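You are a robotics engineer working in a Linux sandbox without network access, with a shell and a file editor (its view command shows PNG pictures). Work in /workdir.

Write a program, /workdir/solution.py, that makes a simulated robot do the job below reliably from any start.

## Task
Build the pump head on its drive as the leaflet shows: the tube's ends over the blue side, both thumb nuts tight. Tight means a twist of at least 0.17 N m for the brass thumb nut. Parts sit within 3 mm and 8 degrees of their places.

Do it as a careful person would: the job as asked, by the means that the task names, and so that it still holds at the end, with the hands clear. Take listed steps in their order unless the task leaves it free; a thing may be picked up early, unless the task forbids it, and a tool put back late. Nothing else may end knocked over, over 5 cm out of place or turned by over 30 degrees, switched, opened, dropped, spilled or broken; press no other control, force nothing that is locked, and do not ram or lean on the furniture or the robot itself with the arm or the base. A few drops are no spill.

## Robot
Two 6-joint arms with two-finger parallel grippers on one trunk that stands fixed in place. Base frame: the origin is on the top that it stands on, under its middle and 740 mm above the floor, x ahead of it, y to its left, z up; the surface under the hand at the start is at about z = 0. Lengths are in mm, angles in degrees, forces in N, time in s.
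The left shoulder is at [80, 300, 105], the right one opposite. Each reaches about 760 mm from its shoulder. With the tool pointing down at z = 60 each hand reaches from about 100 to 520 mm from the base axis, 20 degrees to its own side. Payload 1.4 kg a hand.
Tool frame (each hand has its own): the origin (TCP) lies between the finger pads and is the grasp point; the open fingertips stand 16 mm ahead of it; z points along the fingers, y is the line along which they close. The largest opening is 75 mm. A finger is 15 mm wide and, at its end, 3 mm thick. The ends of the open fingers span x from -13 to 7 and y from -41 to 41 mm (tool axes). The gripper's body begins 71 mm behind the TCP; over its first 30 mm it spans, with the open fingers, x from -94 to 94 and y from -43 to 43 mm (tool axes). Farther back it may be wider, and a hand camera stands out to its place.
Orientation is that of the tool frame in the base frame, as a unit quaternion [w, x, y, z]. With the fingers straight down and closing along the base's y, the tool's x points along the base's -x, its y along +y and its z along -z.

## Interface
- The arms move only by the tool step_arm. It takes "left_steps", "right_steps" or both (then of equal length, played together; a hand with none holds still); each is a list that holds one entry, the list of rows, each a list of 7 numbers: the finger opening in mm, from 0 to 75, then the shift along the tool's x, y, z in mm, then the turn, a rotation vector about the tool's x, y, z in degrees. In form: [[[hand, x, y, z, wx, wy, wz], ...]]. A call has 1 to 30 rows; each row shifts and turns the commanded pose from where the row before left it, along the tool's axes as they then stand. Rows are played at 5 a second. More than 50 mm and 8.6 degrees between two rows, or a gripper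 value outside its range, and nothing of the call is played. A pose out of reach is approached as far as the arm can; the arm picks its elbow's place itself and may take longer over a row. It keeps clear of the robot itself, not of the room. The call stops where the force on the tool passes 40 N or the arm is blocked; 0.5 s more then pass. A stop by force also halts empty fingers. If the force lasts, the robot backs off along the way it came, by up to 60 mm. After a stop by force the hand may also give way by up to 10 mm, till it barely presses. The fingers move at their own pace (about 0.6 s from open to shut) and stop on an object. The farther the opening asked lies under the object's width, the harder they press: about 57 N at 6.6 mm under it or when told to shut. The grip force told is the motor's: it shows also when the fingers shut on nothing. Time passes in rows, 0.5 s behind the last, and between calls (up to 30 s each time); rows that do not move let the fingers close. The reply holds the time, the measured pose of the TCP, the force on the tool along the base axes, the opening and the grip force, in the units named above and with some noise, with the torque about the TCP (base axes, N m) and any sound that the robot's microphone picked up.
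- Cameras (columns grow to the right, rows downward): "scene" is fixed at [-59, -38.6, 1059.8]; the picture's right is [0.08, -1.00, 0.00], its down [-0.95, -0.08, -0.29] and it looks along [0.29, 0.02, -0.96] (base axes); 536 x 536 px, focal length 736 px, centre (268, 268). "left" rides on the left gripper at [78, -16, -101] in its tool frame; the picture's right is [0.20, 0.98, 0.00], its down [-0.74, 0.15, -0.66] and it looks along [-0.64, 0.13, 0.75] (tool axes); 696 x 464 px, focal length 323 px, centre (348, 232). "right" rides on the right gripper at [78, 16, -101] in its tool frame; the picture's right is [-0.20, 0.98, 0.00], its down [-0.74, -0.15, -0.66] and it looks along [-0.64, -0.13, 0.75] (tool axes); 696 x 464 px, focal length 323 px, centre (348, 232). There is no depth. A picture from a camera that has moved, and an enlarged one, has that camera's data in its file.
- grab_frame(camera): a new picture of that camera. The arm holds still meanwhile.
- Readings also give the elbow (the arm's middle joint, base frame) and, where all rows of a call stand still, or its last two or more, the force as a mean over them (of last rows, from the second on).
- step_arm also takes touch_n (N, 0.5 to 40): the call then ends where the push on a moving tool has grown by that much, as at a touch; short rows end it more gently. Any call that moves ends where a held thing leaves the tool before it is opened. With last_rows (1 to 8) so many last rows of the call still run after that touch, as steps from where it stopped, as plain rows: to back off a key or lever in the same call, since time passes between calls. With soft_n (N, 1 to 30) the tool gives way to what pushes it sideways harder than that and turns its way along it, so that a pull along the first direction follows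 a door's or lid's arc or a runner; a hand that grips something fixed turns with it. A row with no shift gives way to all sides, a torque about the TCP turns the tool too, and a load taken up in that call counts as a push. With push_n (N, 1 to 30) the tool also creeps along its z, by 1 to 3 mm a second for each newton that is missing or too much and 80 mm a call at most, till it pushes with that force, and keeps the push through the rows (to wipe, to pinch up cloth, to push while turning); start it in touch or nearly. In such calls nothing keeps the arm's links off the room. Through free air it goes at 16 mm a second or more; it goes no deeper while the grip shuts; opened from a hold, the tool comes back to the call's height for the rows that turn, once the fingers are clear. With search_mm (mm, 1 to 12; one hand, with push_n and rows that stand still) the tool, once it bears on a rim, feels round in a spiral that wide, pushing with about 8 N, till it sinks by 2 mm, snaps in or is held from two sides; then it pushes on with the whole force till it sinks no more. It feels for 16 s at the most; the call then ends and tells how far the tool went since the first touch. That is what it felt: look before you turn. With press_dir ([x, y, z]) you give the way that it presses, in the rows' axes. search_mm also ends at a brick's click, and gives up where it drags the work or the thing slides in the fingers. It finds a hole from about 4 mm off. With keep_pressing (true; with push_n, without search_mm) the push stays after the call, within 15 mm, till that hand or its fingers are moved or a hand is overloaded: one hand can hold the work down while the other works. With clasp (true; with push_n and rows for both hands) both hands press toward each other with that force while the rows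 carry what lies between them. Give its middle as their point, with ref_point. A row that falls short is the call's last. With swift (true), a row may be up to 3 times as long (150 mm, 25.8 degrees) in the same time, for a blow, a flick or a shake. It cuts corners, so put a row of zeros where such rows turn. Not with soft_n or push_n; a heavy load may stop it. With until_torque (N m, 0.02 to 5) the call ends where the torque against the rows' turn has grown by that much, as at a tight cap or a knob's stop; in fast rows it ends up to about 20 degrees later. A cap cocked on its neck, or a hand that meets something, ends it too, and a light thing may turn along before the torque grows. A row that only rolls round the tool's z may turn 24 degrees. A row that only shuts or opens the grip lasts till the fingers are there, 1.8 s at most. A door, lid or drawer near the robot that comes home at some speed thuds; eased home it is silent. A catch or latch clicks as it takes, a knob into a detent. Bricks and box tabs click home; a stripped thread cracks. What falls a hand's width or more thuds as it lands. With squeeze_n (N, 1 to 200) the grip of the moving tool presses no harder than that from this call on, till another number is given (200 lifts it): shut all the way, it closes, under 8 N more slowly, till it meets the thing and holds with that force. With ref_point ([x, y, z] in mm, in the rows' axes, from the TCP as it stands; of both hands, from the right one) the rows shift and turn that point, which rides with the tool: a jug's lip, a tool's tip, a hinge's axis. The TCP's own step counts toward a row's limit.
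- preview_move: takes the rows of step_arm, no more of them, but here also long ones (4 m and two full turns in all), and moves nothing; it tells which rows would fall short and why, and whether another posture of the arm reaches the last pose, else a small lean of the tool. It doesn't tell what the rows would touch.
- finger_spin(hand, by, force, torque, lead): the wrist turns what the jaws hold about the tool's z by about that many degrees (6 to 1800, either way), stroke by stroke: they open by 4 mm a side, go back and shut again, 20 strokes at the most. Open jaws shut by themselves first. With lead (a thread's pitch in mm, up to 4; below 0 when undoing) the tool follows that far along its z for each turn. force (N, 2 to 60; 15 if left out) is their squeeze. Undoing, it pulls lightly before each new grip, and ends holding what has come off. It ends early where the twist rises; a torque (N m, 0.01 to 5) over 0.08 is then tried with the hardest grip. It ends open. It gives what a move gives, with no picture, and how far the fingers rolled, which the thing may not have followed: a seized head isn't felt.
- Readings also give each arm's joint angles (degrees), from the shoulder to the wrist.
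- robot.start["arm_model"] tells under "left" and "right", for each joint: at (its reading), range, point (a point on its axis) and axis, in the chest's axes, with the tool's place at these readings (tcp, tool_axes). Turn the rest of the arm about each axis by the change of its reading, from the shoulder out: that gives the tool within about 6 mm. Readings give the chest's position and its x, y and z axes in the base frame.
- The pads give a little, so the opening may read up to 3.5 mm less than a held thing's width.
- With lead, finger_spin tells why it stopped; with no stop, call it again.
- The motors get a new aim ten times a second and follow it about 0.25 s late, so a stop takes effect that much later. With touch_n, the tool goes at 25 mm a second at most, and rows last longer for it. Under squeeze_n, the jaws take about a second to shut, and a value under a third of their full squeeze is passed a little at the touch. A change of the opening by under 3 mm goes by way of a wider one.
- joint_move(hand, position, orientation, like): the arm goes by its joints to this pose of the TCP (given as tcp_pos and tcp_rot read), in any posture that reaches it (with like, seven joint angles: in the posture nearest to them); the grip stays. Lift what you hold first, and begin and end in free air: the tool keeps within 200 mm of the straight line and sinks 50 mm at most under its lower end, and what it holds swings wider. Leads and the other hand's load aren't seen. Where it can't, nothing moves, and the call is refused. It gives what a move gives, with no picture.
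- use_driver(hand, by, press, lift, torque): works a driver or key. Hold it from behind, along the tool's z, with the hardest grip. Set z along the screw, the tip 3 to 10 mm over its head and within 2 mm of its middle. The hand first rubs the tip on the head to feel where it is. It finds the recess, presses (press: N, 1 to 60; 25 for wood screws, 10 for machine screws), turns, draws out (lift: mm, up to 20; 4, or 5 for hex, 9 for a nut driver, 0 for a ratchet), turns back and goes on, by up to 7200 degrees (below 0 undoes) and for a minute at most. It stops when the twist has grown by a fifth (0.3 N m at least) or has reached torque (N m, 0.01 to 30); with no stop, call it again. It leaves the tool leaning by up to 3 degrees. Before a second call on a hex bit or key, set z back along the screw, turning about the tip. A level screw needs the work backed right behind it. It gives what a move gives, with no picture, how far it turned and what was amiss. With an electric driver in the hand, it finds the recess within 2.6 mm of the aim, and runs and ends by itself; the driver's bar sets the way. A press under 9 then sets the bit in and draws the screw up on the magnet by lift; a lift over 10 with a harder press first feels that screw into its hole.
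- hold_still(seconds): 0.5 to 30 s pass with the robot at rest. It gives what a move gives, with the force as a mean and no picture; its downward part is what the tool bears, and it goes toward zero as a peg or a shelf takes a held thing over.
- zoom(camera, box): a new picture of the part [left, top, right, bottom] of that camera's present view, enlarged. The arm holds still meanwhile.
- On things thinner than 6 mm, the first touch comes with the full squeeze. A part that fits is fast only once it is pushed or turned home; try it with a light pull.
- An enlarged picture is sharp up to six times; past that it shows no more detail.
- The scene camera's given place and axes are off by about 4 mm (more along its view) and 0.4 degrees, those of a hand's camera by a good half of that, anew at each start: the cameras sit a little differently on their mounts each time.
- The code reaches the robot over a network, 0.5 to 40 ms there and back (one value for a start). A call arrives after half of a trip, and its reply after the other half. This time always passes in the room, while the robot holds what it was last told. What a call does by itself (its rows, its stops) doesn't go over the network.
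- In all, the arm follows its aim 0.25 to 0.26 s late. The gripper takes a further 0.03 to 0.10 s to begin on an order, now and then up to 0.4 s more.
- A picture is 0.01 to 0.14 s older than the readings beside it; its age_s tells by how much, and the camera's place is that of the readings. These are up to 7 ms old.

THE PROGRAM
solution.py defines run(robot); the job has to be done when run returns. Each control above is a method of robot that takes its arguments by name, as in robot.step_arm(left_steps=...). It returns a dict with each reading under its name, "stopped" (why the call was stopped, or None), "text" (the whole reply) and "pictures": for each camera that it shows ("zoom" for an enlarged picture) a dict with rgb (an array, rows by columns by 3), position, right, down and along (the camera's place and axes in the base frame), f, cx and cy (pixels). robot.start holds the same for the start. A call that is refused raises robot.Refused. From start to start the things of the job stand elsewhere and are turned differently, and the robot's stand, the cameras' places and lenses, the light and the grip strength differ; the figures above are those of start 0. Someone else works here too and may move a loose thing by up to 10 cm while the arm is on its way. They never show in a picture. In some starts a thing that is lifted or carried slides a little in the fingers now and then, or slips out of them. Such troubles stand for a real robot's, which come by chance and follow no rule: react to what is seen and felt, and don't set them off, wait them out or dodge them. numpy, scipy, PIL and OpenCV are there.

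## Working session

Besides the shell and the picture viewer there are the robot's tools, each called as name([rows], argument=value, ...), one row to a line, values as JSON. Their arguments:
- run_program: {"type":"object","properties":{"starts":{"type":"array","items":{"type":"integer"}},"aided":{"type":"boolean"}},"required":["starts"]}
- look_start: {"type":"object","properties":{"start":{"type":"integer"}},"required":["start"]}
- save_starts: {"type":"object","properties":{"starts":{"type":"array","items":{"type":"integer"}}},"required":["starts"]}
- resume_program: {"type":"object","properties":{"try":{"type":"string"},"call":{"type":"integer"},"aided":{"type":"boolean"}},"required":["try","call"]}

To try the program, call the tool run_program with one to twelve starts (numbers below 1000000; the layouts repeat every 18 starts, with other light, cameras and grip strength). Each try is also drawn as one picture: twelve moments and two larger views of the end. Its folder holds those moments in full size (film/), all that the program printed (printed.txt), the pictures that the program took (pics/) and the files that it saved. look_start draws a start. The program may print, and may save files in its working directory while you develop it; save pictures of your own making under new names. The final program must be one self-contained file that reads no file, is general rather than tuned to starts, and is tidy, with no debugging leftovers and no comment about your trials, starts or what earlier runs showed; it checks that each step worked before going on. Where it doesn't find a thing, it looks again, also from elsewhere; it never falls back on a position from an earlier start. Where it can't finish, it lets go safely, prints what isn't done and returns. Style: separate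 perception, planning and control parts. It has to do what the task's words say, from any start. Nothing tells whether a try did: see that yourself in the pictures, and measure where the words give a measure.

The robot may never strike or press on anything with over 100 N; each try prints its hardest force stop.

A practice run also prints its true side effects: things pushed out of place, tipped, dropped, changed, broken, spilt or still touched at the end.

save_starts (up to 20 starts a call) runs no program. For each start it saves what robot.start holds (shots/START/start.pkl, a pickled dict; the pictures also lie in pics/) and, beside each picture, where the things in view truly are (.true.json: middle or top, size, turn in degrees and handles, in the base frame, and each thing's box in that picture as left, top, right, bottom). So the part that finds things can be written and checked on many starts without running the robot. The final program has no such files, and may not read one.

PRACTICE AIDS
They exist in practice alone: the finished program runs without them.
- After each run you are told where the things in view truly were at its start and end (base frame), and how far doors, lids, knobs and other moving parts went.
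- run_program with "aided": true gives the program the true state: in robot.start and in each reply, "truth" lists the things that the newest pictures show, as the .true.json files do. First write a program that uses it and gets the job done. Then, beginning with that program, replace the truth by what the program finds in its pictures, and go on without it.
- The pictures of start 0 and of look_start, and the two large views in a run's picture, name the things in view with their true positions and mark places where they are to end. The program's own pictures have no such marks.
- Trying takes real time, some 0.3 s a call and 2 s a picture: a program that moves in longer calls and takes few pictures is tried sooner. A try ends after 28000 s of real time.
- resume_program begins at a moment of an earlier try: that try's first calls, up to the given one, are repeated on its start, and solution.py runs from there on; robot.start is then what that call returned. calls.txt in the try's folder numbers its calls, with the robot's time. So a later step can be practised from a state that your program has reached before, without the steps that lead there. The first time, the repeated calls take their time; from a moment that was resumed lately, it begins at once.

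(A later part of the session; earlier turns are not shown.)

```bash
cd /workdir; ls; wc -l src/*.py; cat tmp/sum.sh
```

```text
exp
mk.sh
pics
runs
shots
solution.py
src
start0
tmp
   145 src/a_geom.py
   167 src/b_shapes.py
   182 src/c_models.py
   247 src/d_fit.py
   168 src/e_find.py
    88 src/f_camera.py
   150 src/g_space.py
   263 src/h_plan.py
   168 src/k_arm.py
   431 src/m_worker.py
   225 src/z_job.py
  2234 total
#!/bin/bash
# usage: sum.sh run  -> condensed trace
grep -v -E "choose|settle|slide|lower|hunt|refine|match|see_drive|examine|see_held|travel|turned|twist|  plan \(|insert|enter \(|release|jump" runs/$1/trace.txt | cut -c1-${2:-170}
```

```bash
cd /workdir; cat src/m_worker.py
```

```text
# ---------------------------------------------------------------- control: an arm with its camera

class Bench:
    """What is known to be on the table, and what has gone missing."""

    def __init__(self):
        self.things, self.lost, self.not_there = [], [], []
        self.span = (-440, 440)

    def all(self, model):
        return [thing for thing in self.things if thing.model is model]

    def loose(self, model):
        return [thing for thing in self.all(model) if not thing.mounted]

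    @property
    def drive(self):
        return self.all(DRIVE)[0]

    @property
    def drive_looks(self):
        """The model that the drive is followed by, and the mounted track if that is a part of it."""
        track = [thing for thing in self.all(TRACK) if thing.mounted]
        return DRIVE_WITH_TRACK if track else DRIVE, track

    @property
    def tall(self):
        """The screens of the things that can hide a whole part."""
        return [thing.screen for thing in self.things if thing.model in (DRIVE, LEAFLET)]

    @property
    def shunned(self):
        """Things that were seen from afar more than once, but were not there on a close look."""
        return [thing for thing in self.not_there
                if sum(other.model is thing.model and other.distance(thing.middle) < 15 for other in self.not_there) > 1]

    def add(self, thing):
        earlier = [old for old in self.lost if old.model is thing.model]
        if earlier:
            self.lost.remove(earlier[0])
            self.move(earlier[0], thing.frame)
        self.things.append(earlier[0] if earlier else thing)
        ys = thing.corners[:, 1]
        self.span = min(self.span[0], int(ys.min()) - 180), max(self.span[1], int(ys.max()) + 180)

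    def move(self, thing, frame):
        """Gives a thing a new pose; the drive stands level on the table and takes along what is mounted."""
        if thing.model is DRIVE:
            frame = pose(frame[:3, 3] * [1, 1, 0], yaw=yaw_of(frame))
            for rider in self.things:
                rider.frame = frame @ inv(thing.frame) @ rider.frame if rider.mounted else rider.frame
        thing.frame = frame

    def lose(self, thing, times=1):
        thing.mounted = False
        self.things.remove(thing)
        self.lost.append(thing)
        self.not_there += [Thing(thing.model, thing.frame)] * times
        return Setback(f"the {thing.model.name} is not where it was")

    def near(self, point, distance, *without):
        return [thing for thing in self.things if thing not in without and thing.distance(point, distance) < distance]

    def screens(self, thing, *without):
        """The things that may hide a part of this one."""
        return [other.screen for other in self.near(thing.middle, thing.model.radius + 70, thing, *without)
                if other.corners[:, 2].max() > thing.frame[2, 3] + 2 and not other.repeats(thing)]


class Worker:
    """One arm with its camera: looks at things, takes them and puts them in place."""

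    PARKED = np.array([-8.0, -28.0, 100.0, 82.0, 90.0, 0.0])
    AROUND_NUT, TIGHT = 45.0, 0.27

    def __init__(self, robot, hand, bench):
        self.arm = Arm(robot, hand)
        self.camera = HandCamera(robot, self.arm)
        self.bench, self.other = bench, None
        self.held, self.hold, self.grip = None, None, None
        self.drive_bias, self.taken_at = None, None
        self.target, self.failures = None, []

    # -- moving about

    def space(self, *without, other_at=None):
        obstacles = [thing.obstacle for thing in self.bench.things if thing not in (self.held, *without)]
        other = arm_solid(self.other.arm.kinematics, self.other.arm.joints if other_at is None else other_at)
        return Space(self.arm.kinematics, obstacles + [(other, np.eye(4)), (fence(*self.bench.span), np.eye(4))])

    def planner(self, part, *without):
        space = self.space(part, *without, other_at=self.PARKED)
        return Planner(space, self.camera.mount[:3, 3], self.failures, part, self.grip if part is self.held else grip_for(part))

    @property
    def load(self):
        return None if self.held is None else apply(self.hold, self.held.model.cloud)

    @property
    def load_radius(self):
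        return 0.0 if self.held is None else self.held.model.radius

    def travel(self, joints, opening=None):
        width = self.arm.width if opening is None else max(opening, self.arm.width)
        tightness, stops = self.space().route(self.arm.joints, joints, width, self.load)
        if tightness > 0.6:
            raise Setback("there is no free way")
        self.arm.opening = self.arm.opening if opening is None else opening
        self.arm.follow(stops[1:])

    def hover(self, tool, heights, wanted, opening=None, sight=None):
        """Goes to the lowest of the heights over a tool pose at which the hand is clear, with a part in sight if given."""
        self.target, kinematics = tool, self.arm.kinematics
        tools = np.array([eased(kinematics, shifted(tool, UP * height), radius=self.load_radius) for height in heights])
        joints = kinematics.inverse(tools)
        gaps = np.minimum(self.space().clearance(tools, opening or self.arm.width, self.load), body_gap(kinematics, joints) + 15)
        merit = np.where(kinematics.margin(joints) > 0, np.minimum(gaps, wanted), -np.inf)
        if sight is not None:
            merit -= [30 * max(self.planner(sight).hidden(frame) - 0.3, 0) for frame in tools]
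        self.travel(self.arm.posture(tools[merit.argmax()]), opening)

    def park(self):
        self.target = None
        if np.abs(self.arm.joints - self.PARKED).max() > 5:
            self.travel(self.PARKED)

    def rise(self, height):
        self.arm.slide(eased(self.arm.kinematics, shifted(self.arm.tool, UP * height), radius=self.load_radius), 8.0)

    def lift(self):
        """Rises off the table, and over the studs where the hand is at the drive."""
        tool, level = self.arm.tool, 35.0
        lowest = apply(tool, [[0, 0, 16]] if self.held is None else self.load)[:, 2].min()
        if any(drive.distance(tool[:3, 3] * [1, 1, 0] + UP * 20) < 5 for drive in self.bench.all(DRIVE)):
            level = STUD_TOP + 15
        if lowest < level:
            self.rise(max(level - lowest, 25))

    # -- looking

    def screens(self, thing, *without):
        if self.held is not None:
            self.held.frame = self.arm.tool @ self.hold
        return [self.arm.screen] + self.bench.screens(thing, *without)

    def see_drive(self, reach):
        """Corrects the arm by where its camera sees the drive, unless that has plainly been moved; gives the offset."""
        drive, (model, track) = self.bench.drive, self.bench.drive_looks
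        screens, spread = self.screens(drive, *track), [10, 10, 10, 5, 5, 5]
        view = self.camera.close_up(apply(drive.frame, block((-75, 75), (-60, 60), (DECK, STUD_TOP))), reach)
        fit = refine(view, model, drive.frame, spread, 3.0, screens) if reach <= 4 else Fit(drive.frame)
        if fit.score < 0.7:
            turns = range(-40, 41, 4) if reach > 50 else (-4, 0, 4)
            guesses = variants(drive.frame, view, turns, (-14, -7, 0, 7, 14))
            fit = max(fit, hunt(view, model, guesses, max(reach, 12), spread, screens, 0.82 if reach > 20 else 0.68))
        offset = np.linalg.norm(offset_between(drive.frame, fit.frame, UP * DECK)[:2])
        if fit.score < (0.55 if offset < 8 else 0.66):
            if reach > 50:
                raise Setback("the drive is not where it was")
            return self.see_drive(45 if reach < 35 else 110)
        if offset > (55 if self.drive_bias is None else 30):
            self.bench.move(drive, fit.frame)
        self.arm.correct(drive.frame @ inv(fit.frame) @ self.arm.tool)
        self.drive_bias = self.arm.kinematics.bias
        return offset

    def meet_drive(self):
        """Looks at the drive from high above, to learn the arm's bias there; gives how far off the drive seemed."""
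        self.arm.kinematics.bias, self.drive_bias = NO_BIAS, None
        self.target = self.planner(self.bench.drive).overlook()
        self.travel(self.arm.posture(self.target), 75.0)
        self.camera.calibrate()
        offset = self.see_drive(40)
        self.see_drive(4)
        return offset

    def see_near(self, thing, spread, reach=0.0, view=None):
        """Fits a thing where it should be, and if that fails, anywhere within reach."""
        view, screens = view or self.camera.close_up(thing.corners, 6 + reach / 2), self.screens(thing)
        guesses = variants(thing.frame, view, (-9, -4.5, 0, 4.5) if thing.model is NUT else (0,))
        fit = max(refine(view, thing.model, guess, spread, 2.5, screens) for guess in guesses)
        if reach and fit.score < 0.72:
            guesses = [frame for guess in guesses for frame in variants(guess, view, depths=(-5, 0, 5))]
            fit = max(fit, hunt(view, thing.model, guesses, reach, spread, screens, 0.68))
        return Fit(thing.least_turned(fit.frame), fit.score, fit.share)

    def see_loose(self, part):
        """Finds a loose part from above it, and the things around it in the same picture."""
        model, view, spread = part.model, self.camera.whole(), [10, 10, 10, 8, 8, 10]
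        turns = {ROTOR: range(0, 120, 12), DISC: range(0, 120, 15), NUT: (0, 9), ROLLER: (0,)}.get(model, (-6, 0, 6))
        rough = hunt(view, model, variants(part.frame, view, turns, (-12, -4, 4, 12)), 36, spread, self.screens(part))
        if rough.score < 0.75:
            foot = part.middle * [1, 1, 0] + UP * part.corners[:, 2].min()
            rough = max(rough, *(hunt(view, model, poses, 36, spread, self.screens(part)) for poses in rests(model, foot)))
        known, part.frame = part.frame, part.least_turned(rough.frame)
        fit = self.see_near(part, spread, 4)
        part.frame = known
        if fit.score < 0.62:
            raise self.bench.lose(part)
        shift = UP * np.clip(part.middle[2] - apply(fit.frame, UP * model.height / 2)[2], -10, 10)
        self.arm.correct(shifted(self.arm.tool, shift))
        part.frame, view.frame = shifted(fit.frame, shift), self.camera.frame
        for thing in self.bench.near(part.middle, 100, part):
            if thing.repeats(part):
                self.bench.lose(thing)
            elif not thing.mounted and thing.model not in (DRIVE, LEAFLET):
                fit = match(view, thing.model, variants(thing.frame, view, (-3, 0, 3)), 20, [6, 6, 3, 2, 2, 3], self.screens(thing))
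                if fit.score > 0.65 and fit.share > 0.3:
                    thing.frame = fit.frame

    def see_held(self, view=None):
        """Measures how the part lies in the hand."""
        part = self.held
        part.frame = self.arm.tool @ self.hold
        view = view or self.camera.close_up(part.corners, 10)
        fit = self.see_near(part, [4, 4, 4, 4, 4, 5], 8, view) if self.holding else Fit(part.frame)
        if part.model is ROLLER and fit.score:
            fit = max(refine(view, ROLLER, centred(guess, self.arm.tool), [4, 0.03, 4, 0.1, 4, 5], 1.0, self.screens(part))
                      for guess in variants(fit.frame, view, depths=np.arange(-6, 7, 1.5)))
        if fit.score < 0.5:
            raise Setback(f"the {part.model.name} is not in the hand as it should be")
        part.frame, self.hold = fit.frame, inv(self.arm.tool) @ fit.frame

    def see_work(self, seat, reach=4):
        """Measures the drive, the part in the hand and what will carry it; gives the part's pose in its seat."""
        self.see_drive(reach)
        carrier, view = seat.carrier, None
        if carrier.model is ROTOR:
            view = self.camera.close_up(np.vstack([self.held.corners, carrier.corners]), 4)
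        self.see_held(view)
        if carrier.model is ROTOR:
            fit = self.see_near(carrier, [0.5, 0.5, 0.1, 0.1, 0.1, 3], view=view)
            carrier.frame = fit.frame if fit.score > 0.5 else carrier.frame
        return inv(seat.frame()) @ self.held.frame

    def see_placed(self, part):
        """Measures a part that has been let go on the drive."""
        self.see_drive(4)
        fit = self.see_near(part, [2, 2, 3, 3, 3, 5], 8)
        if fit.score < 0.5:
            raise self.bench.lose(part)
        part.frame = fit.frame

    # -- taking and leaving

    @property
    def holding(self):
        return self.held is not None and self.arm.width > self.grip.width - 6

    def pick(self, part, seat):
        arm, near = self.arm, None
        for _ in range(3):
            self.grip = grip_for(part)
            grasp = self.planner(part).choose(seat, near)[1]
            if grasp is None or part.lying and not isinstance(seat, Spot):
                raise Setback(f"the {part.model.name} cannot be grasped as it lies")
            top = part.corners[:, 2].max() - apply(part.frame @ grasp, [0, 0, 16])[2]
            if near is not None and np.linalg.norm(rotvec(inv(near) @ part.frame @ grasp)) < 25:
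                break
            near = part.frame @ grasp
            self.hover(near, top + np.array([26, 40, 60, 80, 110]), 20, self.grip.opening, part)
            self.see_loose(part)
        else:
            raise Setback(f"the {part.model.name} looks different from each side")
        self.target, ahead = part.frame @ grasp, UP * min(top + 4, 14)
        arm.slide(eased(arm.kinematics, shifted(self.target, UP * (top + 8)), 0.0), 8.0)
        arm.settle(shifted(self.target, ahead), 1.5, 0)
        fit = self.see_near(part, [4, 4, 4, 3, 3, 4], 6)
        if fit.score > 0.55 and fit.share > 0.2:
            part.frame = fit.frame
        elif self.planner(part).hidden(arm.tool) < 0.5:
            raise self.bench.lose(part)
        arm.settle(shifted(part.frame @ grasp, ahead), 0.7, 3)
        if arm.lower(part.frame @ grasp) > 4.5:
            raise Setback(f"the fingers do not get down beside the {part.model.name}")
        arm.grip(0.0, squeeze_n=200)
        self.held, self.hold, self.taken_at = part, inv(arm.tool) @ part.frame, (arm.tool, part.frame)
        self.lift()
        self.see_held()

    def release(self):
        arm, part = self.arm, self.held
        part.frame = arm.tool @ self.hold
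        arm.relax()
        arm.grip(self.grip.let_go)
        self.held = None
        self.rise(max(part.corners[:, 2].max() - apply(arm.tool, [0, 0, 16])[2], 0) + 25)

    def leave(self, tool, frame):
        """Sets the held part down with the tool at a pose; the part comes to rest at the frame."""
        arm, part = self.arm, self.held
        self.hover(tool, (30, 45, 65), 20)
        arm.slide(eased(arm.kinematics, shifted(tool, UP * 12), 0.0, self.load_radius), 8.0)
        arm.slide(shifted(tool, UP * -5), 3.0)
        self.release()
        part.frame = frame

    def put_down(self, spots):
        """Leaves the held part on the best of the spots, or where it was taken if none is in reach."""
        grasp, planner = inv(self.hold), self.planner(self.held)
        options = [(*planner.turn_for(spot, grasp)[::-1], spot) for spot in spots]
        cost, turn, spot = min(options, key=first, default=(np.inf, None, None))
        if cost == np.inf:
            return self.leave(*self.taken_at)
        return self.leave(spot.tools(grasp[None])[0, turn], spot.frame(spot.turns[turn]))

    def get_clear(self):
        """Stops pressing and rises after a setback; a part that has left the hand counts as lost."""
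        arm = self.arm
        if self.target is not None:
            self.failures.append(self.target)
        self.target = None
        arm.relax()
        if not self.holding:
            if self.held in self.bench.things:
                self.held.frame = arm.tool @ self.hold
                self.bench.lose(self.held)
            self.held = None
            arm.grip(min(arm.width + 10, 75.0) if arm.opening == 0 else arm.opening)
        self.lift()

    # -- building

    def enter(self, seat):
        """Brings the held part over its seat and a little way onto it; gives the part's pose once home."""
        arm, part = self.arm, self.held
        arm.kinematics.bias = self.drive_bias

        def tool_at(height):
            return shifted(seat.frame(seat.turns[turn]), UP * height) @ inv(self.hold)

        def line_up(tolerance, tries):
            arm.settle(tool_at(seat.entry + 4), tolerance, tries, self.hold[:3, 3], part.model.radius * (part.model.period > 20))

        for _ in range(3):
            turn, cost = self.planner(part).turn_for(seat, inv(self.hold))
            if cost == np.inf:
                raise Setback(f"the {part.model.name} cannot be brought to its seat as it is held")
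            self.hover(tool_at(STUD_TOP - seat.frame()[2, 3]), (20, 35), 15)
            self.see_work(seat, 15)
            if arm.kinematics.margin(arm.kinematics.inverse(tool_at(seat.entry + 4))) > 0.5:
                break
        arm.slide(eased(arm.kinematics, tool_at(seat.entry + 10), 0.0, part.model.radius), 8.0)
        for _ in range(5):
            line_up(0.8, 2)
            self.see_work(seat)
            line_up(0.35, 6)
            arm.dip(apply(inv(seat.frame()) @ arm.tool, self.hold[:3, 3])[2] - seat.entry + 7)
            if seat.entered(self.see_work(seat)):
                return seat.frame(seat.turns[turn])
            self.rise(16)
        raise Setback(f"the {part.model.name} does not go onto its seat")

    def sink(self, home):
        """Lowers the held part from its entry to its home.

        The track's tube may catch on the edge of a roller, where pressing only wedges it; so a track that stays high
        is lifted and brought down again a little to the side.
        """
        arm, drop = self.arm, self.grip.drop
        if not drop and self.held.frame[2, 3] - home[2, 3] < 1:
            return
        for aside in (0, 6, 0, 10, -4, 4, 0):
            goal = home @ pose([0, aside, drop - 1.5]) @ inv(self.hold)
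            arm.slide(goal, 3.0)
            if not drop or (inv(home) @ arm.tool @ self.hold)[2, 3] < drop + 2.8:
                return
            arm.slide(shifted(goal, UP * 22), 4.0)

    def insert(self, seat):
        """Puts the held part into its seat and checks that it sits there."""
        part, home = self.held, self.enter(seat)
        self.sink(home)
        self.release()
        part.frame = home
        self.see_placed(part)
        if not seat.holds(part.frame):
            raise Setback(f"the {part.model.name} does not sit right")
        part.mounted = True

    def twist(self, nut, tools, squeeze, torque):
        """Turns a nut through the tool poses, lets go and turns back; tells whether the torque ended the stroke."""
        arm = self.arm
        rows = [arm.posture(tool) + arm.lag for tool in tools]
        arm.grip(0.0, squeeze_n=squeeze)
        stopped = arm.play(rows[1:] + rows[-1:], until_torque=torque)
        reached = np.argmin([np.abs(row - arm.joints).max() for row in rows])
        arm.play([arm.joints] * 2, [0.0, self.AROUND_NUT])
        self.held, nut.mounted = None, True
        arm.follow(rows[reached::-1])
        return "torque" in (stopped or "")

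    def start_nut(self, thread):
        """Sets the held nut on its stud and gives it a first turn."""
        nut = self.held
        self.enter(thread)
        self.twist(nut, self.planner(nut).stroke(thread, self.arm.kinematics.forward(self.arm.aim - self.arm.lag)), 35, 0.15)
        self.rise(25)

    def tighten(self, nut, thread):
        """Runs a nut down stroke by stroke, then turns it with the hardest grip till the twist stops it twice."""
        arm, planner = self.arm, self.planner(nut)
        grasp = planner.twisting_grasp(thread)[1]

        def start():
            return shifted(thread.frame(), UP * np.clip(nut.frame[2, 3] - thread.frame()[2, 3], -1, 6)) @ grasp

        arm.kinematics.bias = self.drive_bias
        self.hover(start(), (30, 45), 12, self.AROUND_NUT)
        self.see_drive(10)
        arm.slide(start(), 5.0)
        stops, turned_by = 0, 0.0
        for count in itertools.count():
            if count % 3 == 0 or stops:
                self.see_placed(nut)
                if not thread.centres(nut.frame):
                    nut.mounted = False
                    raise Setback("a nut is not on its stud")
            arm.settle(start(), 1.3, 1)
            tools = planner.stroke(thread, start(), 2.5 if stops else thread.STEP)
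            stopped = self.twist(nut, tools, *((200, self.TIGHT) if stops else (35, 0.15)))
            stops = stops + 1 if stopped else 0
            turned_by += thread.STEP * len(tools)
            if stops == 3 or turned_by > 4500:
                break
        self.see_placed(nut)
        self.rise(30)
        if stops < 3 or not thread.holds(nut.frame):
            raise Setback("a nut does not come tight")
```

```bash
cd /workdir; cat src/z_job.py; cat exp/trace.py
```

```text
# ---------------------------------------------------------------- control: the job

class Job:
    """Builds the pump head in the leaflet's order, and tries each step anew after a setback."""

    ATTEMPTS, LOOKS, DETOUR = 7, 16, 8.0

    def __init__(self, robot):
        self.bench = Bench()
        self.scene = Camera(robot, "scene")
        self.workers = left, right = [Worker(robot, hand, self.bench) for hand in HANDS]
        left.other, right.other = right, left

    # -- finding things

    def screens(self, worker=None, joints=None):
        """The robot as the scene camera sees it, or as a worker's camera does from a posture."""
        screens = [(MAST, np.eye(4), 0.0), (ARM_BASES, np.eye(4), 0.0)]
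        screens += [(arm_solid(w.arm.kinematics, w.arm.joints), np.eye(4), -15.0) for w in self.workers if w is not worker]
        return screens + ([(hand_solid(75), worker.arm.kinematics.forward(joints), 2.0)] if worker else [])

    def lookouts(self):
        """Each way of looking at the table, as a worker (none for the scene camera), a posture and a view."""
        yield None, None, self.scene.lens
        for worker in self.workers:
            space = worker.space(other_at=worker.PARKED)
            for joints in LOOKOUTS:
                tool = worker.arm.kinematics.forward(joints)
                if space.clearance(tool, 75)[0] > 25 and body_gap(worker.arm.kinematics, joints) > 15:
                    yield worker, joints, worker.camera.lens_at(tool @ worker.camera.mount)

    def search(self, counts, looks):
        """Looks over the table, each time from where most is left to see, till so many things of each kind are known.

        Gives the doubtful things that were seen.
        """
        search, doubtful = Search(counts), []
        for thing in self.bench.lost:
            search.suspect(thing, 80, 20000)
        for _ in range(looks):
            wanted = [model for model, count in counts.items() if len(self.bench.all(model)) < count]
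            if not wanted:
                break
            tall = self.bench.tall
            worker, joints, _ = max(self.lookouts(), key=lambda way: search.gain(way[2], self.screens(*way[:2]) + tall, wanted))
            if worker:
                worker.other.park()
                worker.travel(joints, 75.0)
                if not worker.camera.mount_score:
                    worker.camera.calibrate()
            view, screens = (worker.camera if worker else self.scene).mosaic(), self.screens(worker, worker and worker.arm.joints)
            found, unsure = scan(view, self.bench.things, screens, self.bench.shunned)
            for thing in found:
                self.bench.add(thing)
            search.note(view, screens + self.bench.tall)
            for thing in unsure:
                search.suspect(thing, 20, 500)
            doubtful += unsure
        return doubtful

    def find(self, model):
        """The loose things of a kind. If none is known they are looked for, and at last the likeliest is taken on trust."""
        if not self.bench.loose(model):
            doubtful = self.search({model: len(self.bench.all(model)) + 1}, self.LOOKS)
            doubtful = [thing for thing in doubtful if thing.model is model]
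            if doubtful and not self.bench.loose(model):
                self.bench.add(max(doubtful, key=lambda thing: sum(map(thing.repeats, doubtful))))
        if not self.bench.loose(model):
            self.bench.not_there.clear()
            raise Setback(f"no {model.name} can be found")
        return self.bench.loose(model)

    def locate_drive(self):
        """Measures the drive anew with the scene camera; a bare drive that is not nearby is looked for everywhere."""
        self.withdraw()
        drive, (model, track) = self.find(DRIVE)[0], self.bench.drive_looks
        view = self.scene.close_up(drive.corners, 110)
        poses = variants(drive.frame, view, range(-40, 41, 4))
        fit = examine(view, model, poses, 110, self.screens() + self.bench.screens(drive, *track))
        if fit.score > CLUES[DRIVE].sure:
            self.bench.move(drive, fit.frame)
        elif not any(thing.mounted for thing in self.bench.things):
            self.bench.lose(drive)
            self.bench.not_there.pop()
            self.find(DRIVE)

    # -- choosing

    def spots(self, part, workers):
        clutter = TableMap(self.scene.whole(), self.screens() + [part.screen]).clutter()
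        space = workers[0].space(part, other_at=Worker.PARKED)
        return free_spots(space, part.model, [worker.arm.kinematics.base for worker in workers], clutter)

    def detours(self, part, seat):
        """Ways of bringing a part to its seat by a free spot, as (cost, worker, part, spot)."""
        for taker, builder in itertools.product(self.workers, repeat=2):
            if reach_cost(taker.arm.kinematics, part.frame @ grip_for(part).grasps, 15).min() == np.inf:
                continue
            if seat.costs(builder.arm.kinematics, seat.tools(GRIPS[part.model].grasps)).min() == np.inf:
                continue
            for spot in self.spots(part, (taker, builder)):
                onward = builder.planner(Thing(part.model, spot.frame()), part).onward_costs(spot, seat)
                spot.turns = spot.turns[onward < onward.min() + 1.0]
                cost, grasp = taker.planner(part).choose(spot) if len(spot.turns) else (np.inf, None)
                if grasp is not None:
                    turn = spot.turns[taker.planner(part).turn_for(spot, grasp)[0]]
                    cost += builder.planner(Thing(part.model, spot.frame(turn)), part).choose(seat)[0]
                    yield cost + self.DETOUR, taker, part, spot

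    def plan(self, seat):
        """The cheapest next move toward filling a seat, as a worker, a part and where it is to go."""
        parts = self.find(seat.model)
        plans = [(worker.planner(part).choose(seat)[0], worker, part, seat)
                 for part in parts if not part.lying for worker in self.workers]
        if min(map(first, plans), default=np.inf) > self.DETOUR + 6:
            plans += [plan for part in parts for plan in self.detours(part, seat)]
        cost, *plan = min(plans, key=first, default=[np.inf])
        if cost == np.inf:
            for part in parts:
                self.bench.lose(part, times=2)
            raise Setback(f"the {seat.model.name} is out of reach")
        return plan

    # -- doing

    def call(self, worker):
        """Makes a worker ready: the other one out of the way, and its own bias known."""
        worker.other.park()
        if worker.drive_bias is None and worker.meet_drive() > 28:
            self.locate_drive()
            worker.meet_drive()
        worker.arm.kinematics.bias = worker.drive_bias

    def fetch(self, seat):
        """Gets a part for the seat into a hand that can put it there; gives that worker."""
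        for _ in range(4):
            worker, part, place = self.plan(seat)
            self.call(worker)
            worker.pick(part, place)
            if place is seat:
                return worker
            worker.put_down([place])
        raise Setback(f"the {seat.model.name} cannot be brought to its seat")

    def mount(self, seat):
        self.fetch(seat).insert(seat)

    def fasten(self, thread):
        nuts = [nut for nut in self.bench.all(NUT) if nut.mounted and thread.centres(nut.frame)]
        if not nuts:
            worker = self.fetch(thread)
            nuts = [worker.held]
            worker.start_nut(thread)
        worker = min(self.workers, key=lambda worker: worker.planner(nuts[0]).twisting_grasp(thread)[0])
        self.call(worker)
        worker.tighten(nuts[0], thread)

    def recover(self):
        """Frees the hands after a setback."""
        for worker in self.workers:
            worker.get_clear()
        for worker in self.workers:
            if worker.held is not None:
                worker.put_down(self.spots(worker.held, [worker]))

    def steps(self):
        """The leaflet's steps, each as a name, an action and a seat."""
        drive = self.bench.drive
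        yield "rotor", self.mount, Seat(ROTOR, drive, (0, 0, DECK), 8)
        rotor = self.bench.all(ROTOR)[0]
        for pin in PINS:
            yield "rollers", self.mount, Seat(ROLLER, rotor, (*pin, 8), 23)
        yield "disc", self.mount, Seat(DISC, rotor, (0, 0, 24), 7)
        yield "track", self.mount, Seat(TRACK, drive, (0, 0, DECK), 46)
        yield "cover", self.mount, Seat(COVER, drive, (0, 0, DECK + 34), 12)
        for stud in STUDS + STUDS[:1]:
            yield "nuts", self.fasten, Thread(drive, stud)

    def insist(self, action, *arguments, anew=True):
        """Does an action; after a setback frees the hands, takes its bearings anew and does it again."""
        for attempt in range(self.ATTEMPTS):
            try:
                if attempt:
                    self.recover()
                if attempt and anew:
                    self.locate_drive()
                    for worker in self.workers:
                        worker.drive_bias = None
                return action(*arguments)
            except Setback as setback:
                trouble = setback
        raise trouble

    def survey(self):
        for worker in self.workers:
            worker.arm.jump(worker.PARKED)
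        self.search({LEAFLET: 1, DRIVE: 1, **{model: CLUES[model].count for model in PARTS}}, 7)
        self.find(DRIVE)

    def withdraw(self):
        for worker in self.workers:
            worker.park()

    def finish(self):
        self.recover()
        self.withdraw()

    def run(self):
        name = "survey"
        try:
            self.insist(self.survey)
            for name, action, seat in self.steps():
                self.insist(action, seat)
        except Setback as setback:
            print(f"Not done: {name} and all after it, because {setback}.")
        try:
            self.insist(self.finish, anew=False)
        except Setback as setback:
            print(f"The hands are not parked, because {setback}.")


def run(robot):
    Job(robot).run()
# tracing wrappers, development only
LOG=[];CALLS=[0];DEPTH=[0];T0=time.process_time();LINES=[];SIM=[0.0];CAP=[1600]
def say(*a): LINES.append(f"{CALLS[0]:4d} {SIM[0]:5.0f}s"+"  "*DEPTH[0]+" "+" ".join(map(str,a)))
def shout(*a): say(*a);print(CALLS[0],*a)
class Spy:
    def __init__(s,r): s.r=r;s.start=r.start;s.Refused=r.Refused
    def __getattr__(s,n):
        def f(**k):
            try: r=getattr(s.r,n)(**k)
            except s.Refused as e: shout('REFUSED',n,e);raise
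            CALLS[0]+=1;SIM[0]=r.get('time',SIM[0])
            if SIM[0]>CAP[0]: raise TimeoutError('cap')
            if r.get('stopped'): say('!! stopped',n,r['stopped'])
            if any(w in r.get('text','') for w in ('sound','heard','short')): say('>>',n,[l for l in r['text'].split('\n') if not l.startswith(('left_','right_','chest'))])
            for p in r.get('pictures',{}).values(): p['call']=CALLS[0]
            return r
        return f
_vi=View.__init__
def _init(s,picture,*a,**k): _vi(s,picture,*a,**k);s.call=picture.get('call',0);s.balance=a[0] if a else 1
View.__init__=_init
def _logfit(v,model,frame,screens,fit,kind):
    say(f"  {kind} {model.name} s{fit.score:.2f} v{fit.share:.1f} pic{v.call} moved",offset_between(frame,fit.frame,UP*model.height/2).round(1))
    LOG.append(dict(call=v.call,model=model.name,track=model is DRIVE_WITH_TRACK,cam=v.frame.copy(),balance=v.balance,guess=frame,frame=fit.frame,score=fit.score,screens=[(s.pieces,f,g) for s,f,g in screens]))
_refine,_match,_examine,_scan,_hunt=refine,match,examine,scan,hunt;INNER=[0]
def refine(view,model,frame,spread,reach,screens=(),*a,**k):
    fit=_refine(view,model,frame,spread,reach,screens,*a,**k)
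    if not INNER[0]: _logfit(view,model,frame,screens,fit,'refine')
    return fit
def match(view,model,guess,reach,spread,screens=(),*a,**k):
    INNER[0]+=1
    try: fit=_match(view,model,guess,reach,spread,screens,*a,**k)
    finally: INNER[0]-=1
    if not INNER[0]: _logfit(view,model,guess[len(guess)//2],screens,fit,'match')
    return fit
def hunt(view,model,guess,reach,spread,screens=(),*a,**k):
    INNER[0]+=1
    try: fit=_hunt(view,model,guess,reach,spread,screens,*a,**k)
    finally: INNER[0]-=1
    if not INNER[0]: _logfit(view,model,guess[len(guess)//2],screens,fit,'hunt')
    return fit
def examine(view,model,*a,**k):
    INNER[0]+=1
    try: fit=_examine(view,model,*a,**k)
    finally: INNER[0]-=1
    if fit.score>0.55: say(f"  examine {model.name} s{fit.score:.2f} v{fit.share:.1f}",desc(fit.frame))
    return fit
def scan(view,*a,**k):
    t=time.process_time();r=_scan(view,*a,**k)
    say('scan from',view.eye.round(),f'cpu {time.process_time()-t:.0f}',show(r))
    cv2.imwrite(f'scan{CALLS[0]}.jpg',np.clip(view.rgb[...,::-1],0,255).astype(np.uint8),[1,93])
    pickle.dump(dict(f=view.f,centre=view.centre,frame=view.frame,doubt=view.doubt,known=[(t.model.name,t.frame,t.mounted) for t in a[0]],screens=[(s.pieces,f,g) for s,f,g in a[1]]),open(f'scan{CALLS[0]}.pkl','wb'))
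    return r
def show(x):
    if isinstance(x,Thing): return x.model.name+desc(x.frame)
    if isinstance(x,np.ndarray) and x.shape==(4,4): return desc(x)
    if isinstance(x,(tuple,list)): return '('+' '.join(map(show,x))+')'
    if isinstance(x,dict): return '('+' '.join(map(show,x))+')'
    if isinstance(x,Spot): return 'spot'+desc(x.frame())
    if isinstance(x,Seat): return f'seat{np.round(x.offset)}'
    if isinstance(x,Model): return x.name
    if isinstance(x,Worker): return x.arm.hand
    if isinstance(x,float): return f'{x:.2f}'
    if isinstance(x,np.ndarray) and x.size>12: return f'array{x.shape}'
    return str(x) if isinstance(x,(int,str,np.ndarray,type(None),bool)) else type(x).__name__
def trace(cls,name,after=None,before=True):
    if not hasattr(cls,name): return
    f=getattr(cls,name)
    def g(s,*a,**k):
        who=s.arm.hand[0] if hasattr(s,'arm') else s.hand[0] if hasattr(s,'hand') else ''
        if before: say(who,name,show(a));DEPTH[0]+=1
        try: r=f(s,*a,**k)
        except Setback as e:
            if not getattr(e,'told',0): shout('SETBACK in',name,e);e.told=1
            raise
        finally: DEPTH[0]-=before
        if after: say(who,name,'->',after(s,r,*a))
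        return r
    setattr(cls,name,g)
def _f(s): return f"F {s.reply[s.hand+'_wrist_force']} T {s.reply[s.hand+'_ft_torque']}"
for n in ('pick','release','meet_drive','put_down','tighten','start_nut','get_clear','sink','enter','insert'): trace(Worker,n)
for n in ('search','recover','mount','fasten','survey','withdraw','locate_drive'): trace(Job,n)
trace(Job,'plan',lambda s,r,*a:show(r)+f' cpu {time.process_time()-T0:.0f}')
trace(Worker,'see_work',lambda s,r,*a:show(r)+f" lag {s.arm.aim-s.arm.joints} {_f(s.arm)}",False)
trace(Worker,'see_held',lambda s,r,*a:f"hold {s.hold[:3,3]} axis {s.hold[:3,2]*57.3} width {s.arm.width}",False)
trace(Worker,'see_placed',lambda s,r,*a:a[0].model.name+desc(inv(s.bench.drive.frame)@a[0].frame),False)
trace(Worker,'see_loose',lambda s,r,*a:show(a[0]),False)
trace(Worker,'see_drive',lambda s,r,*a:f"bias {s.arm.kinematics.bias}",False)
trace(Worker,'travel',lambda s,r,*a:f"q {s.arm.joints.round()} at {s.arm.tool[:3,3].round()}",False)
trace(Worker,'twist',lambda s,r,*a:f"{len(a[1])} rows {a[2:]} -> {r}",False)
trace(Arm,'settle',lambda s,r,*a:f"miss {s.tool[:3,3]-a[0][:3,3]} rot {rotvec(s.tool@inv(a[0]))}",False)
trace(Arm,'lower',lambda s,r,*a:f"{r:.1f}",False)
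trace(Arm,'slide',lambda s,r,*a:f"miss {s.tool[:3,3]-a[0][:3,3]} {_f(s)}",False)
trace(Arm,'jump',lambda s,r,*a:f"{s.joints-a[0]}",False)
_play=Arm.play
def _playing(s,rows,*a,**k):
    q=s.joints;r=_play(s,rows,*a,**k)
    if 'until_torque' in k: say(f"  turned {rotvec(s.tool@inv(s.kinematics.forward(q)))} width {s.width} {_f(s)}")
    return r
Arm.play=_playing
trace(Planner,'choose',lambda s,r,*a:f"{s.kinematics.side} {r[0]:.1f} "+('' if r[1] is None else f"lean {np.degrees(np.arcsin(r[1][2,0]))*-1:.0f}"),False)
def dump():
    pickle.dump(LOG,open('fits.pkl','wb'));shout('cpu',round(time.process_time()-T0),'sim',SIM[0]);open('trace.txt','w').write('\n'.join(LINES)+'\n')
STATES=[]
_insist=Job.insist
def _insisting(s,action,*a,**k):
    if a:
        STATES.append(dict(call=CALLS[0],things=[(t.model.name,t.frame,t.mounted) for t in s.bench.things],span=s.bench.span,
            workers=[dict(drive_bias=w.drive_bias,bias=w.arm.kinematics.bias,mount=w.camera.mount,score=w.camera.mount_score,aim=w.arm.aim,opening=w.arm.opening) for w in s.workers]))
        pickle.dump(dict(start=s.scene.robot.start,states=STATES),open('states.pkl','wb'))
    return _insist(s,action,*a,**k)
Job.insist=_insisting
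```

```bash
cd /workdir; export OMP_NUM_THREADS=1 OPENBLAS_NUM_THREADS=1; head -70 runs/035_start77/trace.txt | cut -c1-200; python3 tmp/fits.py 035_start77:60,61; ls runs/035_start77 | head -30
```

```text
   0     0s  survey ()
   1     1s   l jump -> [ 0.12  0.52 -0.54 -0.04 -0.    0.24]
   2     3s   r jump -> [ 0.15  0.05 -0.67 -0.84 -0.07  0.79]
   2     3s    search ((leaflet drive rotor roller disc track cover nut) 7)
  12     3s       examine leaflet s0.99 v0.8 [631.6 86.0 3.3] y-88.6 t0.3
  12     3s       examine drive s0.99 v1.0 [305.9 69.3 -1.1] y99.3 t0.0
  12     3s       examine rotor board s0.61 v1.0 [307.2 -165.4 -0.5] y100.0 t0.0
  12     3s       examine rotor board s0.79 v0.6 [339.0 311.5 9.2] y-87.0 t0.1
  12     3s       examine housing board s0.92 v1.0 [352.2 -162.3 0.9] y-80.0 t0.2
  12     3s       examine track s0.93 v1.0 [298.4 -171.7 7.2] y-80.0 t0.8
  12     3s       examine disc s0.84 v1.0 [376.2 266.3 14.8] y13.0 t0.6
  12     3s       examine nut s0.92 v1.0 [296.0 -345.6 -0.2] y13.8 t1.1
  12     3s       examine nut s0.84 v1.0 [119.8 -180.1 -0.2] y8.5 t1.4
  12     3s       examine nut s0.55 v1.0 [127.2 -183.4 12.1] y150.6 t90.2
  12     3s       examine roller s0.87 v1.0 [205.0 23.9 -0.3] y-0.0 t1.1
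  12     3s       examine roller s0.88 v1.0 [146.9 161.9 0.1] y-0.0 t1.4
  12     3s       examine rotor s0.88 v1.0 [201.5 260.3 0.7] y4.8 t7.0
  12     3s       examine cover s0.85 v1.0 [451.4 -244.8 9.9] y87.5 t6.5
  12     3s     scan from [ -73.  156. 1052.] cpu 25 ((leaflet[631.6 86.0 3.3] y-88.6 t0.3 drive[305.9 69.3 -1.1] y99.3 t0.0 housing board[352.2 -162.3 0.9] y-80.0 t0.2 rotor board[339.0 311.5 9.2] y-
  13    31s     l travel -> q [-10.  19.  68.  85.  90.  55.] at [418. 323. 183.]
  14    31s       match fingertips s0.84 v1.0 pic14 moved [-1.8  2.5 -1.1 -0.1 -0.   0.1]
  19    31s       examine roller s0.78 v1.0 [210.8 397.0 -0.3] y0.0 t1.9
  19    31s       examine roller s0.59 v1.0 [217.4 390.6 9.6] y138.0 t93.9
  19    31s       examine roller s0.57 v1.0 [546.1 578.9 2.7] y-0.0 t2.4
  19    31s       examine roller s0.60 v1.0 [559.0 572.3 13.4] y133.8 t87.6
  19    31s       examine roller s0.63 v1.0 [532.1 566.5 0.2] y0.0 t1.1
  19    31s       examine roller s0.63 v1.0 [529.4 561.0 4.6] y0.0 t0.9
  19    31s       examine roller s0.59 v1.0 [556.5 589.5 -1.2] y-0.0 t4.3
  19    31s       examine roller s0.60 v1.0 [558.6 594.1 -4.5] y-0.0 t4.1
  19    31s     scan from [387. 242. 277.] cpu 3 ((roller[210.8 397.0 -0.3] y0.0 t1.9) ())
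  19    31s  mount (seat[ 0.  0. 58.])
  19    31s    plan (seat[ 0.  0. 58.])
  19    31s      choose -> 1.0 5.0 lean 0
  19    31s      choose -> -1.0 301.7 lean 30
  19    31s    plan -> (left rotor[201.5 260.3 0.7] y4.8 t7.0 seat[ 0.  0. 58.]) cpu 29
  19    31s   l meet_drive ()
  20    38s     l travel -> q [43. 10. 78. 84. 90.  0.] at [279.  96. 186.]
  21    38s       match fingertips s0.87 v1.0 pic21 moved [ 0.  0.  0. -0. -0.  0.]
  22    38s       hunt drive s0.94 v0.9 pic22 moved [-9.   6.5  2.8 -1.4  0.8 -2.3]
  22    38s     l see_drive -> bias [-2.19  1.08 -0.56  0.97 -0.53  0.17  1.05 -0.03  0.85]
  23    38s       refine drive s0.93 v1.0 pic23 moved [-0.1 -0.1 -0.1  0.   0.   0. ]
  23    38s     l see_drive -> bias [-2.16  1.08 -0.57  1.   -0.5   0.2   1.04 -0.05  0.87]
  23    38s   l pick (rotor[201.5 260.3 0.7] y4.8 t7.0 seat[ 0.  0. 58.])
  23    38s      choose -> 1.0 5.0 lean 0
  24    41s     l travel -> q [ 15. -26. 135.  64.  94.  26.] at [200. 260.  76.]
  25    41s       hunt rotor s0.64 v0.9 pic25 moved [ 52.9  22.  -13.2   6.2  -8.3 -48.6]
  25    41s       hunt rotor s0.67 v0.8 pic25 moved [ 50.1  28.4   4.3   0.6   1.  -18.5]
  26    41s       refine rotor s0.15 v0.9 pic26 moved [-0.4 -0.1 -0.8 -1.  -0.4 -0.2]
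  26    41s       hunt rotor s0.89 v0.8 pic26 moved [ 13.5  12.3   0.5   0.5  -0.9 -33.9]
  26    41s       match rotor board s0.79 v0.5 pic25 moved [-2.9 -8.5 -8.9  0.1 -0.2 -0. ]
  26    41s       match roller s0.79 v1.0 pic25 moved [-3.9  0.4 -3.2  0.2  0.3  0. ]
  26    41s     l see_loose -> rotor[202.0 335.5 0.6] y7.6 t0.7
  26    41s      choose -> 1.0 8.3 lean 0
  27    50s     l slide -> miss [-4.24 -0.84 -0.87] F [-0.2, -0.3, 0.1] T [-0.02, 0.04, 0.0]
  28    52s     l settle -> miss [-2.25 -0.67 -1.86] rot [-0.28  0.73 -0.2 ]
  29    52s       refine rotor s0.19 v1.0 pic29 moved [-0.6  0.6 -0.9  3.3  0.8  1.7]
  29    52s       hunt rotor s0.89 v1.0 pic29 moved [-3.2  2.  -1.8  0.1  0.4 -0.4]
  30    54s     l settle -> miss [ 0.37 -0.1  -0.26] rot [-0.32  0.38  0.36]
  31    55s     l slide -> miss [-0.62 -0.87  0.3 ] F [0.5, 0.0, 0.4] T [0.01, 0.03, -0.03]
  31    55s     l lower -> 0.3
  33    59s     l slide -> miss [-2.23 -1.44 -6.08] F [-0.8, 0.2, -1.0] T [-0.02, -0.02, -0.03]
  34    59s       refine rotor s0.88 v0.9 pic34 moved [-0.  -0.5  0.1  0.  -0.1 -0. ]
  34    59s     l see_held -> hold [-0.78 -0.1  17.6 ] axis [ -0.07   0.27 -57.3 ] width 48.3
  34    59s   l insert (seat[ 0.  0. 58.])
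  34    59s     l enter (seat[ 0.  0. 58.])
  35    62s       l travel -> q [40. 19. 76. 82. 91. 47.] at [306.  70. 145.]
  36    62s         hunt drive s0.89 v0.6 pic36 moved [ 0.4  1.5 -1.3  0.4 -0.1  0. ]
  36    62s       l see_drive -> bias [-2.17  0.92 -0.72  0.95 -0.33  0.17  1.12 -0.16  0.82]
  37    62s         refine rotor s0.83 v0.9 pic37 moved [ 0.   0.  -0.1  0.   0.  -0. ]
  37    62s       l see_held -> hold [-0.8  -0.09 17.66] axis [ -0.09   0.23 -57.3 ] width 48.3
calls.txt
film
film.png
fits.pkl
pics
printed.txt
scan12.jpg
scan12.pkl
scan19.jpg
scan19.pkl
solution.py
states.pkl
trace.txt
```

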